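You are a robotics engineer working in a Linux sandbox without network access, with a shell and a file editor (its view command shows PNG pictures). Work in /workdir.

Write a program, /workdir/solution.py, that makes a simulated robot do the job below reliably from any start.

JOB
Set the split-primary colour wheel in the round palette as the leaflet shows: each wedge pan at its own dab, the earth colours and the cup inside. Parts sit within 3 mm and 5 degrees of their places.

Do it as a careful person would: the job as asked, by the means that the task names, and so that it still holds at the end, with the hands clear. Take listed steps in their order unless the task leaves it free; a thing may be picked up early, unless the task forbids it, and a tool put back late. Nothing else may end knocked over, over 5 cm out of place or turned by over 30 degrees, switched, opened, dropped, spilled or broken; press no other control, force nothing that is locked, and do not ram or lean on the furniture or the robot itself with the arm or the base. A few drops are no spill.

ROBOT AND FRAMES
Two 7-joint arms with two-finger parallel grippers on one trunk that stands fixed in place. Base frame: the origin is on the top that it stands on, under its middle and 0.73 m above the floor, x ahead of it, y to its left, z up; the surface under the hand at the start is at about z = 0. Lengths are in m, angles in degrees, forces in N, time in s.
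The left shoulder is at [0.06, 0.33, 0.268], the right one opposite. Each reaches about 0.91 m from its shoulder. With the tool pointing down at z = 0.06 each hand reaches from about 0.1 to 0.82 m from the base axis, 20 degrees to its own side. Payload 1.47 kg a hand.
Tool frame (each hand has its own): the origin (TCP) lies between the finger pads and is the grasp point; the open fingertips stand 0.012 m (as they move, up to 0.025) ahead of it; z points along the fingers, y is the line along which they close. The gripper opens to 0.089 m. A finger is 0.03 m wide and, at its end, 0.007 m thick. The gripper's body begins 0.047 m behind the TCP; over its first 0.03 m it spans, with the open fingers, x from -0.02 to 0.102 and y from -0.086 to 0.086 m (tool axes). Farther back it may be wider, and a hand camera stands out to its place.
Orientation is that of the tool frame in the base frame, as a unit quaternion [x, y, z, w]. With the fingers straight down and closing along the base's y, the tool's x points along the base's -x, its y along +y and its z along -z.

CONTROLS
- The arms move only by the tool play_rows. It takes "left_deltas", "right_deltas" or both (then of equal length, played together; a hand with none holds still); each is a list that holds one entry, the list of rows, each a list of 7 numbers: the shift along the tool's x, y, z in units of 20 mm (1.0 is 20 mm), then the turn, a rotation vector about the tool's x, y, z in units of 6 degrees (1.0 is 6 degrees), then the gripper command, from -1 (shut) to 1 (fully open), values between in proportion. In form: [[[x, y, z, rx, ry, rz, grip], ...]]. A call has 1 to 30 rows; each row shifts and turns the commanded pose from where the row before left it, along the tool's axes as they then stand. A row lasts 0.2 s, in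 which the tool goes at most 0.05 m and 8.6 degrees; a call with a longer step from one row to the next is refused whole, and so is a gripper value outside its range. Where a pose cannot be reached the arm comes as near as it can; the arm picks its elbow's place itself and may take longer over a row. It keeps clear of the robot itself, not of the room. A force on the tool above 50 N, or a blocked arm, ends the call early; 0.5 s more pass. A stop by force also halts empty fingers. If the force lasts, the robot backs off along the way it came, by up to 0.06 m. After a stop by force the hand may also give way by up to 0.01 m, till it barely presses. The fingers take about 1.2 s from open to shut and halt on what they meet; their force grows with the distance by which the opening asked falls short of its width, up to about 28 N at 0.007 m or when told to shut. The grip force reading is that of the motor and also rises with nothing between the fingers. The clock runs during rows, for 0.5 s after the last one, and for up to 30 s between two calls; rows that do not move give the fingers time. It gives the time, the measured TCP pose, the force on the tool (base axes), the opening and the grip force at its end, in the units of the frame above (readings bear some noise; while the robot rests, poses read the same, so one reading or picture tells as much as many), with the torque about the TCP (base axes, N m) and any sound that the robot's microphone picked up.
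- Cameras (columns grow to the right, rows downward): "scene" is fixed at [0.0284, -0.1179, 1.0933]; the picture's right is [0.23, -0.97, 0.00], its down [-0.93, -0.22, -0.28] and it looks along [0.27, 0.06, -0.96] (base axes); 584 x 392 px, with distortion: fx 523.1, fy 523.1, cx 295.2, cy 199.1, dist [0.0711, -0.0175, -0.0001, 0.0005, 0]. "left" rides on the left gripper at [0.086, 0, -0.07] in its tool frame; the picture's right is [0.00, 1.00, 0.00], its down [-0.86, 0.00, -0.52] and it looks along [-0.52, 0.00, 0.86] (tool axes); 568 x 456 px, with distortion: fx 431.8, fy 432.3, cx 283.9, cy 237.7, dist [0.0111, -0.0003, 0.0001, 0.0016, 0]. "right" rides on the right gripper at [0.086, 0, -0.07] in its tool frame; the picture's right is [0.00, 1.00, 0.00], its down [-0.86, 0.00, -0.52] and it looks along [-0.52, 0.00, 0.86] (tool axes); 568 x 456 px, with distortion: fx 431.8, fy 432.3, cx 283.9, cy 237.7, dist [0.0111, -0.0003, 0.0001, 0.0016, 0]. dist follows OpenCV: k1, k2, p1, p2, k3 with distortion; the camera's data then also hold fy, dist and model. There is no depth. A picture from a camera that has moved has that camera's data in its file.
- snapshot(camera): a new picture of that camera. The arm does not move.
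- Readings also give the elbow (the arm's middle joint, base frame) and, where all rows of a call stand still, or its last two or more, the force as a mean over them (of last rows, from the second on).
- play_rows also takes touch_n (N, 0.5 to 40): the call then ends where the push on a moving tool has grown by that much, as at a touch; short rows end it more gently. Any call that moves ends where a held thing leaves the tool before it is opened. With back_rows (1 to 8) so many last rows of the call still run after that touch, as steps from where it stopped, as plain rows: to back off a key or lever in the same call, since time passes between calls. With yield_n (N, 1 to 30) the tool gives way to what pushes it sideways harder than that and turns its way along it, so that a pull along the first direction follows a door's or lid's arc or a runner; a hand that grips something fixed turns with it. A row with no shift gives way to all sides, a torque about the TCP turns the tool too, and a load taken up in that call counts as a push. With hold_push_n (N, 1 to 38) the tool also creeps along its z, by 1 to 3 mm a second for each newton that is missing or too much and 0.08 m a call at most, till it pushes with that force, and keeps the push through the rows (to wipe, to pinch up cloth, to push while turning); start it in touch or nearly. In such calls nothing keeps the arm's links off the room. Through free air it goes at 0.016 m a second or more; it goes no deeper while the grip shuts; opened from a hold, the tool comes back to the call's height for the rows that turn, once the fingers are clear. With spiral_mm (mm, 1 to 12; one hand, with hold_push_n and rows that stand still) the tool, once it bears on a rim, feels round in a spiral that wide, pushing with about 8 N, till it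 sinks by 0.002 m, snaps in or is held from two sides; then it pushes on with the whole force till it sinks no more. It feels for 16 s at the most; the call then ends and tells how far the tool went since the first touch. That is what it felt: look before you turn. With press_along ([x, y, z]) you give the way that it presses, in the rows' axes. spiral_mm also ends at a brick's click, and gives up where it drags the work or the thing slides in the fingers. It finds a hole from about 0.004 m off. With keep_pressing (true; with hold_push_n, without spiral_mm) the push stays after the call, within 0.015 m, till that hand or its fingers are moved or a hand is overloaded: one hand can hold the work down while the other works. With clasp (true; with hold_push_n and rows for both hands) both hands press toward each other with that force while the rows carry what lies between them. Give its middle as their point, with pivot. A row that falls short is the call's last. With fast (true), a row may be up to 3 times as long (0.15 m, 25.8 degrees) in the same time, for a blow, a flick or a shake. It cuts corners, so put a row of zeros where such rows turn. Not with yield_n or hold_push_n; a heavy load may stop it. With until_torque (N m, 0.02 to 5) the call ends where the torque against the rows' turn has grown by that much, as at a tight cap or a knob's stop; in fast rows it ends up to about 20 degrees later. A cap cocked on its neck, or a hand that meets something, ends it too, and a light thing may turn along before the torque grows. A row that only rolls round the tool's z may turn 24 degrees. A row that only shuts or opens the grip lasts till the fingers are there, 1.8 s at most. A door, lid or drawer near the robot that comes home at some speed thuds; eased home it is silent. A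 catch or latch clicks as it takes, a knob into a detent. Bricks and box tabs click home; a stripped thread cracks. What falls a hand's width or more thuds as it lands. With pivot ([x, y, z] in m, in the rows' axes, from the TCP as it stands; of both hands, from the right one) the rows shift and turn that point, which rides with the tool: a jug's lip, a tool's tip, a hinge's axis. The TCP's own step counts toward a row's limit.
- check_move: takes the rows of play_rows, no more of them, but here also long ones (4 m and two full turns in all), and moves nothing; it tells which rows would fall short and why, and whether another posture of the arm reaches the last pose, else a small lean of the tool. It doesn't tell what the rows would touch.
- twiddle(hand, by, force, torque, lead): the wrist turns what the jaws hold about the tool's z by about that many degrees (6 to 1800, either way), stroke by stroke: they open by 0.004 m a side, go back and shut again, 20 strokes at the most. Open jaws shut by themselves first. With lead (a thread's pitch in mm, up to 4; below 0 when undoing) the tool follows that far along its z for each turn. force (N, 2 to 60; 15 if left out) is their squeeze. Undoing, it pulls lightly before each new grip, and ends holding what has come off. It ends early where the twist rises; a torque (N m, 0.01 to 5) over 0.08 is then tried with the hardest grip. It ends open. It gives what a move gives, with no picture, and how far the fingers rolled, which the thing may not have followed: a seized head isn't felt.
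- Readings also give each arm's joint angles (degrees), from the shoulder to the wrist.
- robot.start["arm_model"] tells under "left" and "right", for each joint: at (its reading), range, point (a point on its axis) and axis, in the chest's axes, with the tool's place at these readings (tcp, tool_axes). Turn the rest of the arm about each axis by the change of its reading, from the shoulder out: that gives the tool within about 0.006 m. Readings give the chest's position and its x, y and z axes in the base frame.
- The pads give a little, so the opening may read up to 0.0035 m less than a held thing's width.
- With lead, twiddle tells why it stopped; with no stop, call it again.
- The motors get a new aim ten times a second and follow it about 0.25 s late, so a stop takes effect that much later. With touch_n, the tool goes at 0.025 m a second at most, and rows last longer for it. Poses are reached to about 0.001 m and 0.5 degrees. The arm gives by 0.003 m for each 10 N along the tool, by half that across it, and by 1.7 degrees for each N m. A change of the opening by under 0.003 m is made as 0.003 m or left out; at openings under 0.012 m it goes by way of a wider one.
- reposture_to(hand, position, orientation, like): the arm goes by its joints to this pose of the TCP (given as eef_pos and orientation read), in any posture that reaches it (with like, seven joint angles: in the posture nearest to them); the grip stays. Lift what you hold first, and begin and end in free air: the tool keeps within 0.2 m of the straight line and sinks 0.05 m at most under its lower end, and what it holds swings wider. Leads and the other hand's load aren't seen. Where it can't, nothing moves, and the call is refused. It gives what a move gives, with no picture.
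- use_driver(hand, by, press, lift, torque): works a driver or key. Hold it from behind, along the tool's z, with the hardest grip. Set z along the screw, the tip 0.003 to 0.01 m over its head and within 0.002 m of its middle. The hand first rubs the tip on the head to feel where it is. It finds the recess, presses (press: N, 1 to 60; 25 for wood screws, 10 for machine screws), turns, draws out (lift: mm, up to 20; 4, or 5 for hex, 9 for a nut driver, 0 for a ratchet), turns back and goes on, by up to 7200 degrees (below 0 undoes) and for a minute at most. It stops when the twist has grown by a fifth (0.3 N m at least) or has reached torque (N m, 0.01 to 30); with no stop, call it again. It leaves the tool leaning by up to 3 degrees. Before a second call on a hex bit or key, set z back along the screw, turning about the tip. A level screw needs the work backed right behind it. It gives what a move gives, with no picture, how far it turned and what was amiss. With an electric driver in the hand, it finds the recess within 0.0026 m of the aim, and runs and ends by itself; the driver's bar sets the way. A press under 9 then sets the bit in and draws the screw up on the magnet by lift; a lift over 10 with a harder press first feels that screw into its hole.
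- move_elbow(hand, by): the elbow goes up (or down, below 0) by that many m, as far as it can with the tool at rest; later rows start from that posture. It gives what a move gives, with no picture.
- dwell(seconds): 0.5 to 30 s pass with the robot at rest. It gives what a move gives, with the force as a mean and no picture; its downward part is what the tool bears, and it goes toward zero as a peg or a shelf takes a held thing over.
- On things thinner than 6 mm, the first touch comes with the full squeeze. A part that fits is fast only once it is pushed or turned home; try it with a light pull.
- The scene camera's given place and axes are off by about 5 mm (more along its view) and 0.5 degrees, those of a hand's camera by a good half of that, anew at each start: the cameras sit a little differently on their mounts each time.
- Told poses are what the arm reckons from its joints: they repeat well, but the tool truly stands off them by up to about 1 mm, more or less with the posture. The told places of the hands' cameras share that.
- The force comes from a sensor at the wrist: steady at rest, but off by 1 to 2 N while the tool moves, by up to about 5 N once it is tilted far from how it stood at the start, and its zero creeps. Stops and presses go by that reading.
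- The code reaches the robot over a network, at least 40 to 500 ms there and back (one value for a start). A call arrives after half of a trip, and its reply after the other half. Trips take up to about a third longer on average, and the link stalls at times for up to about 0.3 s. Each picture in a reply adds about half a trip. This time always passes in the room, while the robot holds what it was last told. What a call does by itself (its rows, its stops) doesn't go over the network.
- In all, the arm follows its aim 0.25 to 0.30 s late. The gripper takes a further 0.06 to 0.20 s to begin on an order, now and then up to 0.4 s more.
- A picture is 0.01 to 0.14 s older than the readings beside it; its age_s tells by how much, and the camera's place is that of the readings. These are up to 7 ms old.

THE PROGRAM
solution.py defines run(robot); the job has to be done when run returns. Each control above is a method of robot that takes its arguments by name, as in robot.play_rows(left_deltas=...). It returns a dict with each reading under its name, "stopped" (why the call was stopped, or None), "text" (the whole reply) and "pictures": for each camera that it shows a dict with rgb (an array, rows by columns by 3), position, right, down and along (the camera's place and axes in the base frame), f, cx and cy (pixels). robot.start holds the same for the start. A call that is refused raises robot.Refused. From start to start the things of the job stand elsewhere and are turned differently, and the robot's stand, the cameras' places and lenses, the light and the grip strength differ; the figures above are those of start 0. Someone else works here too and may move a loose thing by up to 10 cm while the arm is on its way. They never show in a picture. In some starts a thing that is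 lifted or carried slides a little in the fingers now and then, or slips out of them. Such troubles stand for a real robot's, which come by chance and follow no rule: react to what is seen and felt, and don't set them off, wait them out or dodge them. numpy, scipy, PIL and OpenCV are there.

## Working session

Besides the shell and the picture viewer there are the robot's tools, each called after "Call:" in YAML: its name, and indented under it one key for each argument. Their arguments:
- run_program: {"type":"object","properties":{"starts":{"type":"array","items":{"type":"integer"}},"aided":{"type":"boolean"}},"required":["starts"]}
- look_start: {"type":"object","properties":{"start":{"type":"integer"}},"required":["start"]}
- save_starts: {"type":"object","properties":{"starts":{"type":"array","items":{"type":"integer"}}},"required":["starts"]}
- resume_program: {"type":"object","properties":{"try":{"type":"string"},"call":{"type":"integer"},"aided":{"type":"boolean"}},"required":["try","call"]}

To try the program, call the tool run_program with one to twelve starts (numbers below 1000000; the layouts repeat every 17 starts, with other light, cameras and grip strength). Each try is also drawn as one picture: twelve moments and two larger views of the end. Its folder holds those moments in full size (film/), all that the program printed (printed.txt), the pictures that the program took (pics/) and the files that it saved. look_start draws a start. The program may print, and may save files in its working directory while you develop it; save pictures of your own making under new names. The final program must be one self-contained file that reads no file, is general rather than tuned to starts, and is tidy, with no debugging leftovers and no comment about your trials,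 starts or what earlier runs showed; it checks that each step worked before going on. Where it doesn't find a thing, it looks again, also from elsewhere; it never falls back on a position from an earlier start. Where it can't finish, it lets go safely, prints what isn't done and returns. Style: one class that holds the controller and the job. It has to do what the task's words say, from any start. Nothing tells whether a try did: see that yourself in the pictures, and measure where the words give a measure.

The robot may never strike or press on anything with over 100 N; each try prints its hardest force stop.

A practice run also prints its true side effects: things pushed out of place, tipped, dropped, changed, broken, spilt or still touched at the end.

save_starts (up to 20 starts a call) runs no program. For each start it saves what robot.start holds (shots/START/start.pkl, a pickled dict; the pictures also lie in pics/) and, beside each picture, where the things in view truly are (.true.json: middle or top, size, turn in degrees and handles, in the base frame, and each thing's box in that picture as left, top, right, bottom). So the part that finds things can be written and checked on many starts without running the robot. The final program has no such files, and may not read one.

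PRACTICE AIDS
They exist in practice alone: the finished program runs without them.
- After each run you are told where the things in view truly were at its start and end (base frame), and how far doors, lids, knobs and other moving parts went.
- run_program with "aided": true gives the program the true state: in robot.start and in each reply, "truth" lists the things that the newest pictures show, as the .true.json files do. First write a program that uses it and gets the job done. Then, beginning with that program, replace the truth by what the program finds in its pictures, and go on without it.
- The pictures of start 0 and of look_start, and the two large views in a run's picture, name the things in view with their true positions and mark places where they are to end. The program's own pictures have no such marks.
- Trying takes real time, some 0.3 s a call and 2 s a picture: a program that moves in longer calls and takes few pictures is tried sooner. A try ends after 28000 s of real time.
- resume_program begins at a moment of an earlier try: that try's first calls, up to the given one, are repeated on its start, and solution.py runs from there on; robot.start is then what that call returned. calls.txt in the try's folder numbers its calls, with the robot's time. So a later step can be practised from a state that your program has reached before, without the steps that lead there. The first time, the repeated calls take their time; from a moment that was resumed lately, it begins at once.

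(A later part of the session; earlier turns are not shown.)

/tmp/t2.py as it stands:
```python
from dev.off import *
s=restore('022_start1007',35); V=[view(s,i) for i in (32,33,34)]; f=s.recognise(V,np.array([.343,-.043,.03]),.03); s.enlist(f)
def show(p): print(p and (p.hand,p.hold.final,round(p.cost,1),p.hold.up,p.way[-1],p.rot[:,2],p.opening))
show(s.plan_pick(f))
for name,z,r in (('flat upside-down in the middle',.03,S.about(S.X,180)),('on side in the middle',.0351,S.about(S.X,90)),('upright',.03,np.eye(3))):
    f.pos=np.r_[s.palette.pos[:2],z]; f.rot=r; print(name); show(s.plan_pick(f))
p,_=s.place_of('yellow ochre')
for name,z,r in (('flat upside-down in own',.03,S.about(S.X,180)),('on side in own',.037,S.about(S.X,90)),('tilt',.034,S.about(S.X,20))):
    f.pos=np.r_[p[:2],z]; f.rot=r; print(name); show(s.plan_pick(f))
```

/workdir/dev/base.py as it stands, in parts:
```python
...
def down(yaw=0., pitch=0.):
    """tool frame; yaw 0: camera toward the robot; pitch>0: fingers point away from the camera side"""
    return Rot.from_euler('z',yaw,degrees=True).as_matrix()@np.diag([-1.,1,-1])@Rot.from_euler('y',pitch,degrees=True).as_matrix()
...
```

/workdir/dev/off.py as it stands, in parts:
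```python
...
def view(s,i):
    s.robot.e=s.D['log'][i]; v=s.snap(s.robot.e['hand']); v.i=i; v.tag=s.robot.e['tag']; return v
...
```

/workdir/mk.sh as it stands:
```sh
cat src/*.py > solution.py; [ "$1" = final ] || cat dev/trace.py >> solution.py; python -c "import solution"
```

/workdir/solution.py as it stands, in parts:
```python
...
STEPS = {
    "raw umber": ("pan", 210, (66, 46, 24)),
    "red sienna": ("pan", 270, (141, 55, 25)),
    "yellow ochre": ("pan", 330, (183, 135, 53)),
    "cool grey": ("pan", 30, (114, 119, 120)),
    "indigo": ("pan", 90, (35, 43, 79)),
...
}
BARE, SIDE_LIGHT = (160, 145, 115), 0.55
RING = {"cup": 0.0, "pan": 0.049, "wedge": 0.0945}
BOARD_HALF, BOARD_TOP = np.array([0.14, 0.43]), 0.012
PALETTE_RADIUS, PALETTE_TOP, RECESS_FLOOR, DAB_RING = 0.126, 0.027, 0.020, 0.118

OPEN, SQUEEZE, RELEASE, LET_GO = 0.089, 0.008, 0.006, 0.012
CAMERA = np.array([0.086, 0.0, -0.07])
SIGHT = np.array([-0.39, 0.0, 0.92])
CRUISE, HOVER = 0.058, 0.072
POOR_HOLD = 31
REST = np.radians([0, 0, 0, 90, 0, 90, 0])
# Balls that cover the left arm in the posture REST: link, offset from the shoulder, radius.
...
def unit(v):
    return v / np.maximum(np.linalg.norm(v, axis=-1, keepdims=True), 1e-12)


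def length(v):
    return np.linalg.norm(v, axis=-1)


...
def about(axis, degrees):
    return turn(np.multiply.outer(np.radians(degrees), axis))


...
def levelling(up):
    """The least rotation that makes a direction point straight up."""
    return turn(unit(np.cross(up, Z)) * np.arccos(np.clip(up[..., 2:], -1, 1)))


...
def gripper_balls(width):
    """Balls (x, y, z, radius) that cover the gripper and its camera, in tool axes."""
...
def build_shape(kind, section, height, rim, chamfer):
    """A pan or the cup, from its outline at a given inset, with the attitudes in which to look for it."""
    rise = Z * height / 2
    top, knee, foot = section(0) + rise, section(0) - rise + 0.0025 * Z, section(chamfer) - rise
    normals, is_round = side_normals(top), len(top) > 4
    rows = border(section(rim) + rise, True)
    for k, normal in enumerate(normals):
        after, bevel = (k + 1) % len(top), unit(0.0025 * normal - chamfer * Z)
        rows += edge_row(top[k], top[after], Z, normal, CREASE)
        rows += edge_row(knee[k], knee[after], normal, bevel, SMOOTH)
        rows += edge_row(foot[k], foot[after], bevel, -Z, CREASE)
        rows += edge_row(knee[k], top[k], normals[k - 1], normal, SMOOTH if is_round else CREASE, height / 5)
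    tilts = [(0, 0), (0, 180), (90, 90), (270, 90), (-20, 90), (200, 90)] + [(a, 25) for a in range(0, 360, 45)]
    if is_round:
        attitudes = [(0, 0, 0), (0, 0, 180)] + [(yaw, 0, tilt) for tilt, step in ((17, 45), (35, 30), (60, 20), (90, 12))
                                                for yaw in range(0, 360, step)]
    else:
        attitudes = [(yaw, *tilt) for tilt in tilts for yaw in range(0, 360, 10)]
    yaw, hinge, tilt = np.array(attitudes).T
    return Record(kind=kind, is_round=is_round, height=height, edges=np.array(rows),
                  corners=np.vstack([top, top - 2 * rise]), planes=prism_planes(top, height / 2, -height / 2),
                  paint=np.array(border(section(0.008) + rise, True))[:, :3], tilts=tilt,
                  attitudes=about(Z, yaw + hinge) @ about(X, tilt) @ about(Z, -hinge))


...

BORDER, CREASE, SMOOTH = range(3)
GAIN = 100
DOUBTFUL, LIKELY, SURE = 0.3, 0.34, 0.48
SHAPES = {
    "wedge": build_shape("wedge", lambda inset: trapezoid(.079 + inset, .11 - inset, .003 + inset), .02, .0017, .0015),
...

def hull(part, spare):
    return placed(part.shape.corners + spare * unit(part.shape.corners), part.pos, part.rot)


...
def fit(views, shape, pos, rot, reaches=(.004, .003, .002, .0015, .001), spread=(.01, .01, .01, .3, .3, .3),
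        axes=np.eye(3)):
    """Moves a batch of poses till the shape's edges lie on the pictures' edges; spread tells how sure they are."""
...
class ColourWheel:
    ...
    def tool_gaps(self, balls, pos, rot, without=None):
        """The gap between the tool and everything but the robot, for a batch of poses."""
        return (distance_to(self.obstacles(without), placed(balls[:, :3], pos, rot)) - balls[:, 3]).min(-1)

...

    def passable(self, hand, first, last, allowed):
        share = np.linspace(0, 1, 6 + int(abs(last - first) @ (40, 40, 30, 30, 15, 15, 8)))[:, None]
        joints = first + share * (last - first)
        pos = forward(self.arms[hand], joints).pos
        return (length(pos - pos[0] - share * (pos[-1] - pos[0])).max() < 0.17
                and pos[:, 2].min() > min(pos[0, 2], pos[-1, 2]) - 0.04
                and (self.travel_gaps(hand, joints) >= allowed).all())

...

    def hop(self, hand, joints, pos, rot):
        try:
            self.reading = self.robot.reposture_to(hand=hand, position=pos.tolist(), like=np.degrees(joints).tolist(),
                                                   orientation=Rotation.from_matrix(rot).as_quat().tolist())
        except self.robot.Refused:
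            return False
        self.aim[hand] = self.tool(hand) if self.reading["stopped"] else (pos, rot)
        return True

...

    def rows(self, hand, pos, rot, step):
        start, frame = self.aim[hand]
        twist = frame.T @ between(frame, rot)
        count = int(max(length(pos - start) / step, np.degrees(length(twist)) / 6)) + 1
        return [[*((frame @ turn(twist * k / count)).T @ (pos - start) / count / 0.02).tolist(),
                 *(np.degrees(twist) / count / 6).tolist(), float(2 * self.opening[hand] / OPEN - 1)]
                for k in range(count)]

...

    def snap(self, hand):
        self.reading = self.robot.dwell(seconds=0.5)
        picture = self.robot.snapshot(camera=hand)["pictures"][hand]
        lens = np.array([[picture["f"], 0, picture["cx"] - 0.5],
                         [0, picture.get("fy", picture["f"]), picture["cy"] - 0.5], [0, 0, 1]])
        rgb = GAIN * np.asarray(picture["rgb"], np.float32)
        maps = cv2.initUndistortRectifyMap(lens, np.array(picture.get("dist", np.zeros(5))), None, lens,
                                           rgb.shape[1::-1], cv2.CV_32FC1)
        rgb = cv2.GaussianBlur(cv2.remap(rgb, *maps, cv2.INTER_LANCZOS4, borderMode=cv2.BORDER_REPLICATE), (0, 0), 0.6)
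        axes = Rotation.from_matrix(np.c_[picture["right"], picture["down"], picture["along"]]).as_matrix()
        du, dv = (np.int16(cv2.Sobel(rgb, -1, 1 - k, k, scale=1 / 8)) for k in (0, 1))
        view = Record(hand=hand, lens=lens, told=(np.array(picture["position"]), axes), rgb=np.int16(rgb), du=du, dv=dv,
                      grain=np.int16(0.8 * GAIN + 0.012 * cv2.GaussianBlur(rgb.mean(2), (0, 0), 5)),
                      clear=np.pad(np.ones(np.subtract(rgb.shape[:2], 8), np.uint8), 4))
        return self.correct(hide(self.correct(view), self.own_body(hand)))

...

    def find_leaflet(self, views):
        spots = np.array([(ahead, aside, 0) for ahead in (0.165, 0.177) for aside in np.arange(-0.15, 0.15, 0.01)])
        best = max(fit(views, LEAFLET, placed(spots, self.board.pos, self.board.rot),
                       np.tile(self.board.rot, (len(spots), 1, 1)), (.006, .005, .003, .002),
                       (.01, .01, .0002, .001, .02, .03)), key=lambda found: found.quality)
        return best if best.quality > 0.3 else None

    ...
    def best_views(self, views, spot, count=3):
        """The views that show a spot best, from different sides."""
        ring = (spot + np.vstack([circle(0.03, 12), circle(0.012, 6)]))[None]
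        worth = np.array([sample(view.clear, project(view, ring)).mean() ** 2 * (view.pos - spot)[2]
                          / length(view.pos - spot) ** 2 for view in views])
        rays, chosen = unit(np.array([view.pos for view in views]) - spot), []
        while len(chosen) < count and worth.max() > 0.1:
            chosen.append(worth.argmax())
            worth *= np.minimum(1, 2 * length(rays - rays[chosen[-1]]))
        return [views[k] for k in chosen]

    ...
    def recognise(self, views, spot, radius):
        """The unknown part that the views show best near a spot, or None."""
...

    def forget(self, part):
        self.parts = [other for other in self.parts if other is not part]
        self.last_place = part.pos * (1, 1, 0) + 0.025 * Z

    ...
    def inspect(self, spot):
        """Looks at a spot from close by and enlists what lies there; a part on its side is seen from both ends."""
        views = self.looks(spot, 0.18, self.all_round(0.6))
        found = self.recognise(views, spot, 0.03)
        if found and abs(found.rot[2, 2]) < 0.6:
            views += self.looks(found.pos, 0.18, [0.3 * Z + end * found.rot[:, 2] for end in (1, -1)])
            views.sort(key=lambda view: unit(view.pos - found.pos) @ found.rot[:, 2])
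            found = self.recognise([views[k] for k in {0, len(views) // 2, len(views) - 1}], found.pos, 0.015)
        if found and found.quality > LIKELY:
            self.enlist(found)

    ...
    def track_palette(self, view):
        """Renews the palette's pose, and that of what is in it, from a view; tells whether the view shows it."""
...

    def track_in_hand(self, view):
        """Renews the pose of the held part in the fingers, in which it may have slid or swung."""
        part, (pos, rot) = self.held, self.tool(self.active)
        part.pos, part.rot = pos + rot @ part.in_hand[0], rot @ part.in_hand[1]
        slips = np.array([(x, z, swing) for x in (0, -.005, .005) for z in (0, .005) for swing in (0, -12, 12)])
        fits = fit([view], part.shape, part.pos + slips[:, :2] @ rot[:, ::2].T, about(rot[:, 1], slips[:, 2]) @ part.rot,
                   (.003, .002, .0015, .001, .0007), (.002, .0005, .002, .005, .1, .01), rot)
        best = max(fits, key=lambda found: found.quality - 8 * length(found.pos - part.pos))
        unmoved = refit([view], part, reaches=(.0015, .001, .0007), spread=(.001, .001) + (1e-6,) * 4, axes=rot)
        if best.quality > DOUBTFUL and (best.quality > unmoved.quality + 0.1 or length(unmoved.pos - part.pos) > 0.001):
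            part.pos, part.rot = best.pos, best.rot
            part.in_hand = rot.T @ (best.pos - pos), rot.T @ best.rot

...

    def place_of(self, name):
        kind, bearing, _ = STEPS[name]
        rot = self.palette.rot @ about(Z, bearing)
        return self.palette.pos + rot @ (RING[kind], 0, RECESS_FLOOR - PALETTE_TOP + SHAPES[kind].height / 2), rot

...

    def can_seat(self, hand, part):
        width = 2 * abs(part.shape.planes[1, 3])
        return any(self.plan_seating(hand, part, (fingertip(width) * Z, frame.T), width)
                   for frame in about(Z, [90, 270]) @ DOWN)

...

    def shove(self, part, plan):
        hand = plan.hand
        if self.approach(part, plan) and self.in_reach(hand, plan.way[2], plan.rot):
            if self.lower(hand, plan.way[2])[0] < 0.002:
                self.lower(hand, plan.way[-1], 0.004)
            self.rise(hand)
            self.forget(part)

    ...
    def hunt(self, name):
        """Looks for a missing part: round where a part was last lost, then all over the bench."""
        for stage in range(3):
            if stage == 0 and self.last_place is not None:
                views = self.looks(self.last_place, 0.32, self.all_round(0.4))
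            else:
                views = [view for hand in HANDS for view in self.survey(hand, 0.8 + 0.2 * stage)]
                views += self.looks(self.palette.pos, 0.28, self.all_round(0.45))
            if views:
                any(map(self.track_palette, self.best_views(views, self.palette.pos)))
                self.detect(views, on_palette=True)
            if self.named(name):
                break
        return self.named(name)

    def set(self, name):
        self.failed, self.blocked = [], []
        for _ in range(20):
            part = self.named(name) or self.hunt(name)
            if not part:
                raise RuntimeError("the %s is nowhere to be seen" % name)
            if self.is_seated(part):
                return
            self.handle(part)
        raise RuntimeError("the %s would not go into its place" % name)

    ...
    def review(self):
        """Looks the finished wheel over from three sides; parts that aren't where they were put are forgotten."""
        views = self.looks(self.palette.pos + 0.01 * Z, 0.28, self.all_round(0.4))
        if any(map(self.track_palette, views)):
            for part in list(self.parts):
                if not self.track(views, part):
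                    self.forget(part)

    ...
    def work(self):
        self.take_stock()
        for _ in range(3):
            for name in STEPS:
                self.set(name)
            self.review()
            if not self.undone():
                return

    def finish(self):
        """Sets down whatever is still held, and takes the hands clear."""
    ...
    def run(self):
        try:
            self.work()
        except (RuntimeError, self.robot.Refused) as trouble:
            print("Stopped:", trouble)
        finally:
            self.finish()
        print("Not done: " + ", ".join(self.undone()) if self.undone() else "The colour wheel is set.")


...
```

View /tmp/o.png

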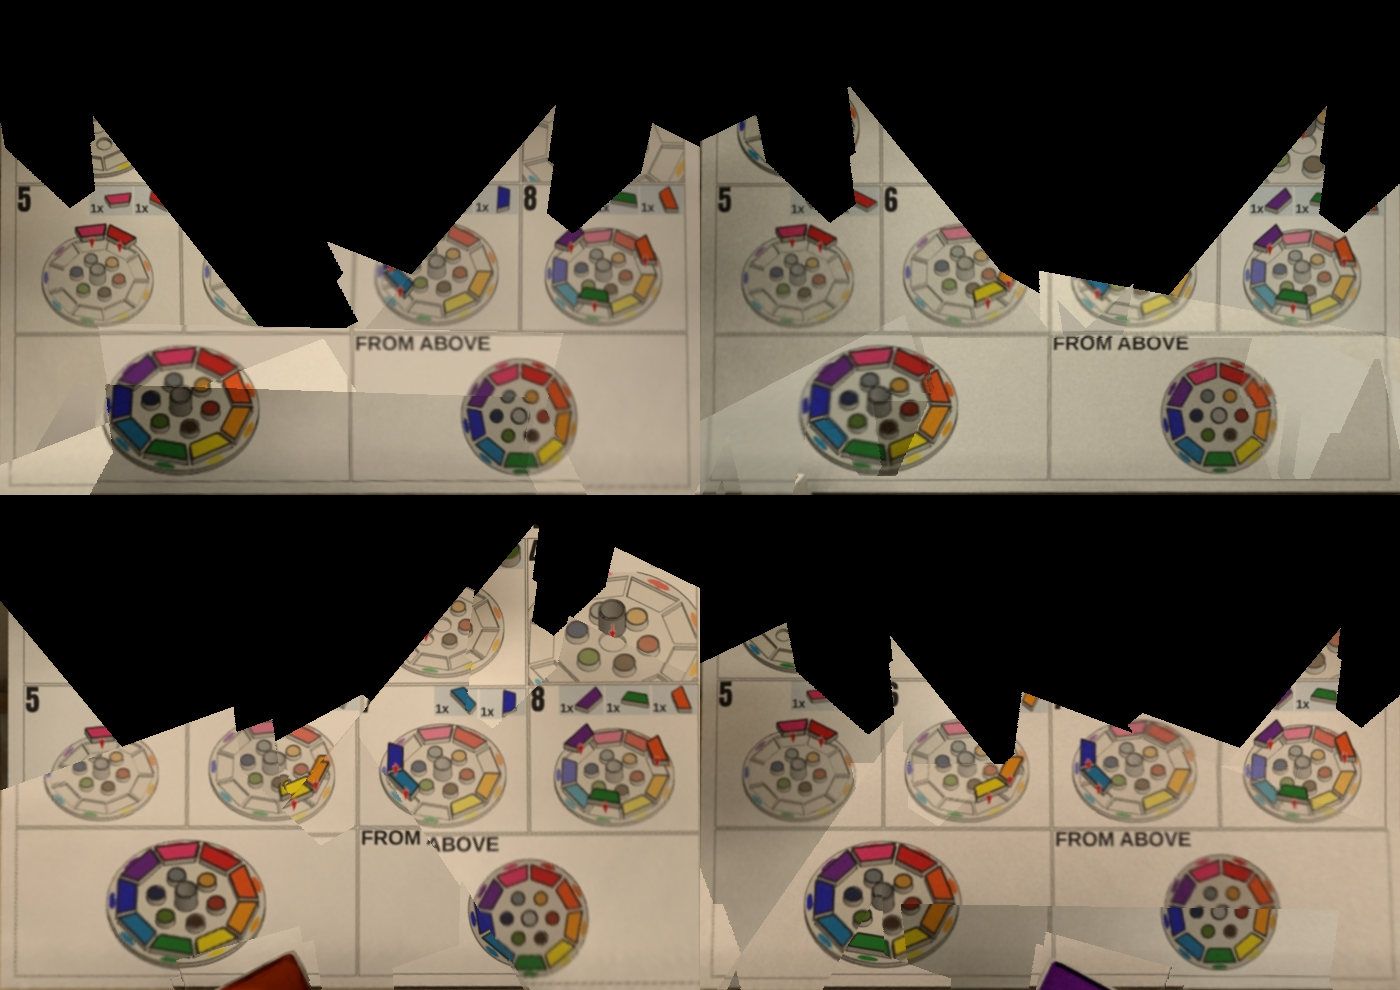

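View /workdir/runs/024_start53/film.png

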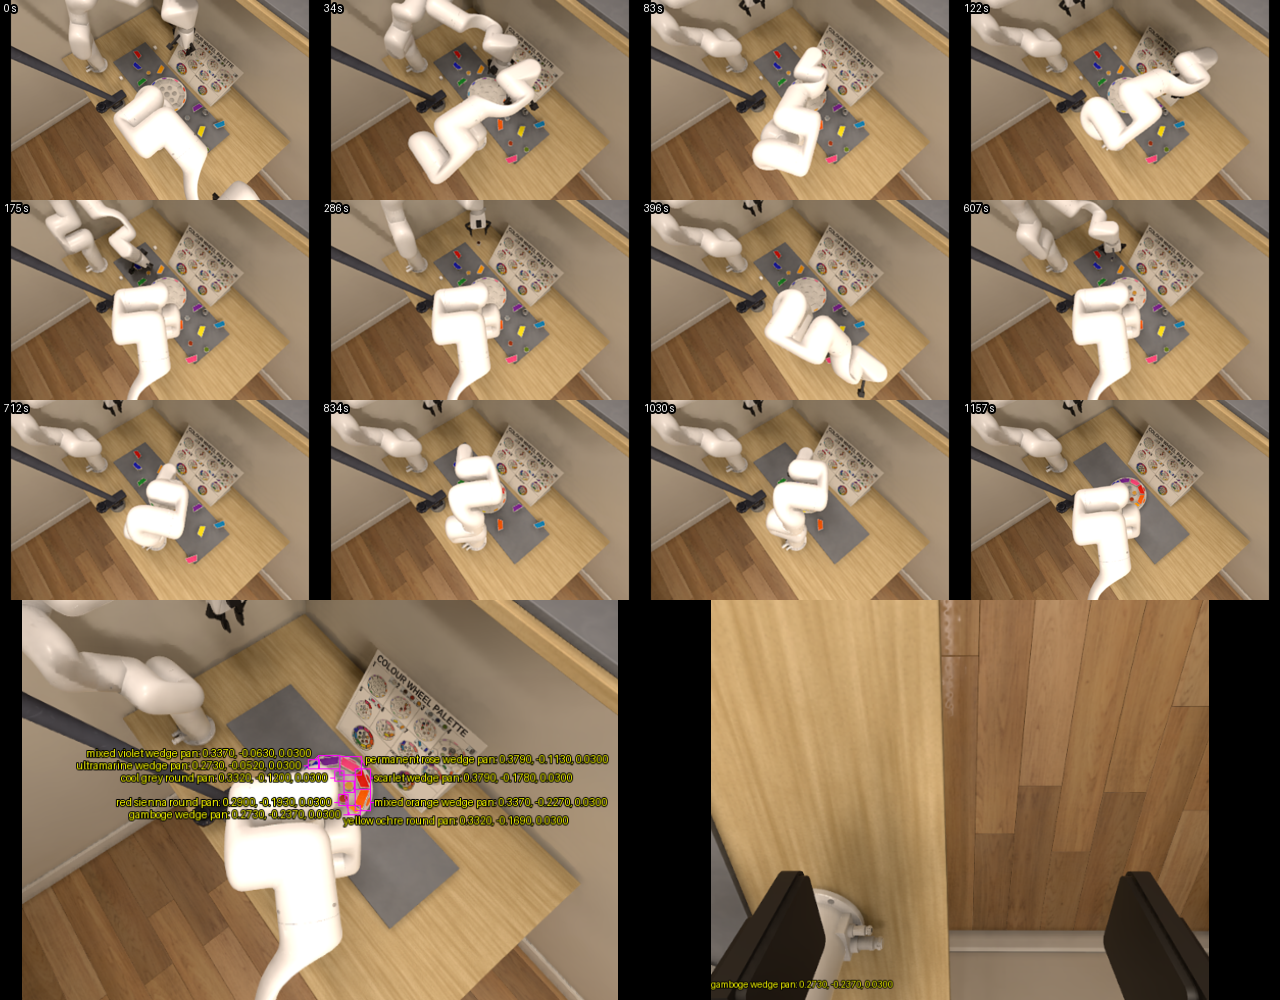

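```bash
cd /workdir && cat > /tmp/e.py <<'E'
from dev.ed import *
sub("""        rays, chosen = unit(np.array([view.pos for view in views]) - spot), []
        while len(chosen) < count and worth.max() > 0.1:""","""        rays, chosen = np.array([unit(view.pos - spot) for view in views]), []
        while len(chosen) < count and worth.max(initial=0) > 0.1:""")
sub("""            found = self.recognise([views[k] for k in {0, len(views) // 2, len(views) - 1}], found.pos, 0.015)
""","""            again = self.recognise([views[k] for k in {0, len(views) // 2, len(views) - 1}], found.pos, 0.015)
            if again or found.quality < SURE:
                found = again
""")
sub("""        try:
            self.work()
        except (RuntimeError, self.robot.Refused) as trouble:
            print("Stopped:", trouble)
        finally:
            self.finish()
""","""        for stage in (self.work, self.finish):
            try:
                stage()
            except Exception as trouble:
                print("Stopped:", trouble)
""")
sub("""            if views:
                any(map(self.track_palette, self.best_views(views, self.palette.pos)))
""","""            if views:
                self.renew_palette(self.best_views(views, self.palette.pos))
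""")
sub("        if any(map(self.track_palette, views)):\n","        if self.renew_palette(views):\n")
sub("""    def track_in_hand(self, view):""",'''    def renew_palette(self, views):
        """Tracks the palette in the first of some views that shows it; tells whether one does."""
        return any(self.track_palette(view) for view in views)

    def track_in_hand(self, view):''')
sub("""BORDER, CREASE, SMOOTH = range(3)
GAIN = 100
DOUBTFUL, LIKELY, SURE = 0.3, 0.34, 0.48
""","")
sub("""BARE, SIDE_LIGHT = (160, 145, 115), 0.55
RING =""","""# The colour of a pan's bare bottom, and the share of the light that falls on an upright face.
BARE, SIDE_LIGHT = (160, 145, 115), 0.55
# Sizes of the palette and of the board that it stands on.
RING =""")
sub("""OPEN, SQUEEZE, RELEASE, LET_GO = 0.089, 0.008, 0.006, 0.012
CAMERA = np.array([0.086, 0.0, -0.07])
SIGHT = np.array([-0.39, 0.0, 0.92])
CRUISE, HOVER = 0.058, 0.072
POOR_HOLD = 31
""","""# Kinds of edge: between two colours, between two faces, and where a round face turns away.
BORDER, CREASE, SMOOTH = range(3)
# Pictures are kept as whole numbers, this many to a grey level.
GAIN = 100
# Grades of a fit, by the share of a shape's edges that the pictures bear out.
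DOUBTFUL, LIKELY, SURE = 0.3, 0.34, 0.48

# The jaws' full opening; how far they shut past a part; how far they open from it in the palette, and elsewhere.
OPEN, SQUEEZE, RELEASE, LET_GO = 0.089, 0.008, 0.006, 0.012
# A hand camera's place and its clearest line of sight, in tool axes.
CAMERA = np.array([0.086, 0.0, -0.07])
SIGHT = np.array([-0.39, 0.0, 0.92])
# The least height of the tool and its load while travelling, and the height from which they come down.
CRUISE, HOVER = 0.058, 0.072
# The cost of a hold above which a part is rather pushed to a better spot first.
POOR_HOLD = 31
""")
E
python /tmp/e.py; sh mk.sh final; awk 'length>120{print FILENAME": "FNR": "$0}' src/*.py; python -m pyflakes solution.py 2>&1 | head; python - <<'E'
import re,ast
t=open('/workdir/solution.py').read()
names={n.name for n in ast.walk(ast.parse(t)) if isinstance(n,ast.FunctionDef)}|set(re.findall(r'\b[A-Z_]{2,}\b',t))
print([n for n in names if len(re.findall(r'\b'+n+r'\b',t))<2])
print([n.name for n in ast.walk(ast.parse(t)) if isinstance(n,ast.FunctionDef) and not ast.get_docstring(n)])
E
```

```text
src/b_vision.py: 30:         attitudes = [(0, 0, 0), (0, 0, 180)] + [(yaw, 0, tilt) for tilt, step in ((17, 45), (35, 30), (60, 20), (90, 12))
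src/c_motion.py: 208:         """Goes through free air to a pose, in the given posture, and backs off from what it meets; tells if it got there."""
src/d_see.py: 91:         return np.where(length((points - self.palette.pos)[..., :2]) < PALETTE_RADIUS, PALETTE_TOP, on_board * BOARD_TOP)
src/d_see.py: 202:             if len(self.parts) < len(STEPS) and all(length(found.pos - one.pos) > 0.025 for one in self.parts + visited):
src/d_see.py: 249:         fits = fit([view], part.shape, part.pos + slips[:, :2] @ rot[:, ::2].T, about(rot[:, 1], slips[:, 2]) @ part.rot,
src/e_job.py: 57:             gaps = np.array([np.minimum(shut, self.tool_gaps(gripper_balls(most + spare), ways, rot[:, None], part).min(1))
src/e_job.py: 99:         front = np.where(centres[..., 2] + lift[:, None] < top, np.einsum("nba,na->nb", centres, ahead) + balls[:, 3], -1)
src/e_job.py: 361:             self.board = Record(pos=self.palette.pos * (1, 1, 0), rot=levelling(self.palette.rot[:, 2]) @ self.palette.rot)
python3.13: No module named pyflakes
['__init__', 'TCP', 'WARP_INVERSE_MAP', 'BORDER_REPLICATE']
['unit', 'length', 'about', 'circle', 'side_normals', 'placed_planes', 'build_palette', 'project', 'hull', 'refit', 'run', '__init__', 'tool', 'joints', 'width', 'obstacles', 'passable', 'hop', 'rows', 'in_reach', 'grip', 'snap', 'find_leaflet', 'forget', 'all_round', 'place_of', 'is_seated', 'can_seat', 'shove', 'named', 'set', 'undone', 'work', 'run', 'misses']
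```

```bash
cd /workdir && cat > /tmp/e.py <<'E'
from dev.ed import *
sub("""        attitudes = [(0, 0, 0), (0, 0, 180)] + [(yaw, 0, tilt) for tilt, step in ((17, 45), (35, 30), (60, 20), (90, 12))
                                                for yaw in range(0, 360, step)]
""","""        attitudes = [(yaw, 0, tilt) for tilt, step in ((0, 360), (180, 360), (17, 45), (35, 30), (60, 20), (90, 12))
                     for yaw in range(0, 360, step)]
""")
sub("""    tilts = [(0, 0), (0, 180), (90, 90), (270, 90), (-20, 90), (200, 90)] + [(a, 25) for a in range(0, 360, 45)]
    if is_round:""","    if is_round:")
sub("""        attitudes = [(yaw, *tilt) for tilt in tilts""","""        tilts = [(0, 0), (0, 180), (90, 90), (270, 90), (-20, 90), (200, 90)] + [(a, 25) for a in range(0, 360, 45)]
        attitudes = [(yaw, *tilt) for tilt in tilts""")
sub("Goes through free air to a pose, in the given posture, and backs off from what it meets; tells if it got there.","Goes through free air to a pose and posture, backing off from what it meets; tells if it got there.")
sub("""        return np.where(length((points - self.palette.pos)[..., :2]) < PALETTE_RADIUS, PALETTE_TOP, on_board * BOARD_TOP)
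""","""        on_palette = length((points - self.palette.pos)[..., :2]) < PALETTE_RADIUS
        return np.where(on_palette, PALETTE_TOP, on_board * BOARD_TOP)
""")
sub("""            if len(self.parts) < len(STEPS) and all(length(found.pos - one.pos) > 0.025 for one in self.parts + visited):
""","""            is_new = all(length(found.pos - one.pos) > 0.025 for one in self.parts + visited)
            if is_new and len(self.parts) < len(STEPS):
""")
sub("""        fits = fit([view], part.shape, part.pos + slips[:, :2] @ rot[:, ::2].T, about(rot[:, 1], slips[:, 2]) @ part.rot,
                   (.003, .002, .0015, .001, .0007), (.002, .0005, .002, .005, .1, .01), rot)
""","""        guesses = part.pos + slips[:, :2] @ rot[:, ::2].T, about(rot[:, 1], slips[:, 2]) @ part.rot
        fits = fit([view], part.shape, *guesses, reaches=(.003, .002, .0015, .001, .0007),
                   spread=(.002, .0005, .002, .005, .1, .01), axes=rot)
""")
sub("""            gaps = np.array([np.minimum(shut, self.tool_gaps(gripper_balls(most + spare), ways, rot[:, None], part).min(1))
                             for spare in spares])
""","""            gaps = np.minimum(shut, [self.tool_gaps(gripper_balls(most + spare), ways, rot[:, None], part).min(1)
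                                     for spare in spares])
""")
sub("""        front = np.where(centres[..., 2] + lift[:, None] < top, np.einsum("nba,na->nb", centres, ahead) + balls[:, 3], -1)
""","""        beside = centres[..., 2] + lift[:, None] < top
        front = np.where(beside, np.einsum("nba,na->nb", centres, ahead) + balls[:, 3], -1)
""")
sub("""            self.board = Record(pos=self.palette.pos * (1, 1, 0), rot=levelling(self.palette.rot[:, 2]) @ self.palette.rot)
""","""            level = levelling(self.palette.rot[:, 2]) @ self.palette.rot
            self.board = Record(pos=self.palette.pos * (1, 1, 0), rot=level)
""")
def doc(head,text,ind=8): sub(head+"\n",head+"\n"+" "*ind+'"""'+text+'"""\n')
doc("def passable(self, hand, first, last, allowed):","Whether the straight line between two postures is free and keeps the tool near its own straight line.")
doc("def hop(self, hand, joints, pos, rot):","One move by the joints; tells whether the robot took it on.")
doc("def rows(self, hand, pos, rot, step):","Rows that lead in a straight line from the commanded pose to another.")
doc("def snap(self, hand):","A view from a hand's camera at rest: undistorted, with its slopes, and with the robot masked out.")
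doc("def find_leaflet(self, views):","The pose of the leaflet, which stands behind the board and must not be touched; None if it isn't seen.")
doc("def forget(self, part):","Drops the record of a part, so that it is looked for anew, first where it last was.")
doc("def place_of(self, name):","The pose that a part is to have in the palette.")
doc("def can_seat(self, hand, part):","Whether this hand reaches a part's place.")
doc("def shove(self, part, plan):","Pushes a part along the planned way; it is then looked for anew.")
doc("def set(self, name):","Works on a part till it is seen to sit in its place.")
doc("def hull(part, spare):","The corners of a part as it lies, moved outward by a margin.",4)
sub("def set(self, name):","def put_in_place(self, name):")
sub("self.set(name)","self.put_in_place(name)")
E
python /tmp/e.py; sh mk.sh final; awk 'length>120{print FILENAME": "FNR": "$0}' solution.py; python -c "import solution"; wc -l solution.py; grep -n "truth\|open(\|pickle\|print(" solution.py; python /tmp/t2.py | head -3; cp solution.py /workdir/dev/final_v1.py; sh mk.sh
```

```text
1576 solution.py
1571:                print("Stopped:", trouble)
1572:        print("Not done: " + ", ".join(self.undone()) if self.undone() else "The colour wheel is set.")
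('left', False, np.float64(22.4), array([ 0.,  1., -0.]), array([ 0.35 , -0.04 ,  0.057]), array([-0.176, -0.09 , -0.98 ]), np.float64(0.04594163481348908))
flat upside-down in the middle
('left', False, np.float64(24.9), array([ 0.,  0., -1.]), array([ 0.341, -0.041,  0.056]), array([-0.129, -0.224, -0.966]), np.float64(0.04594163481348908))
```

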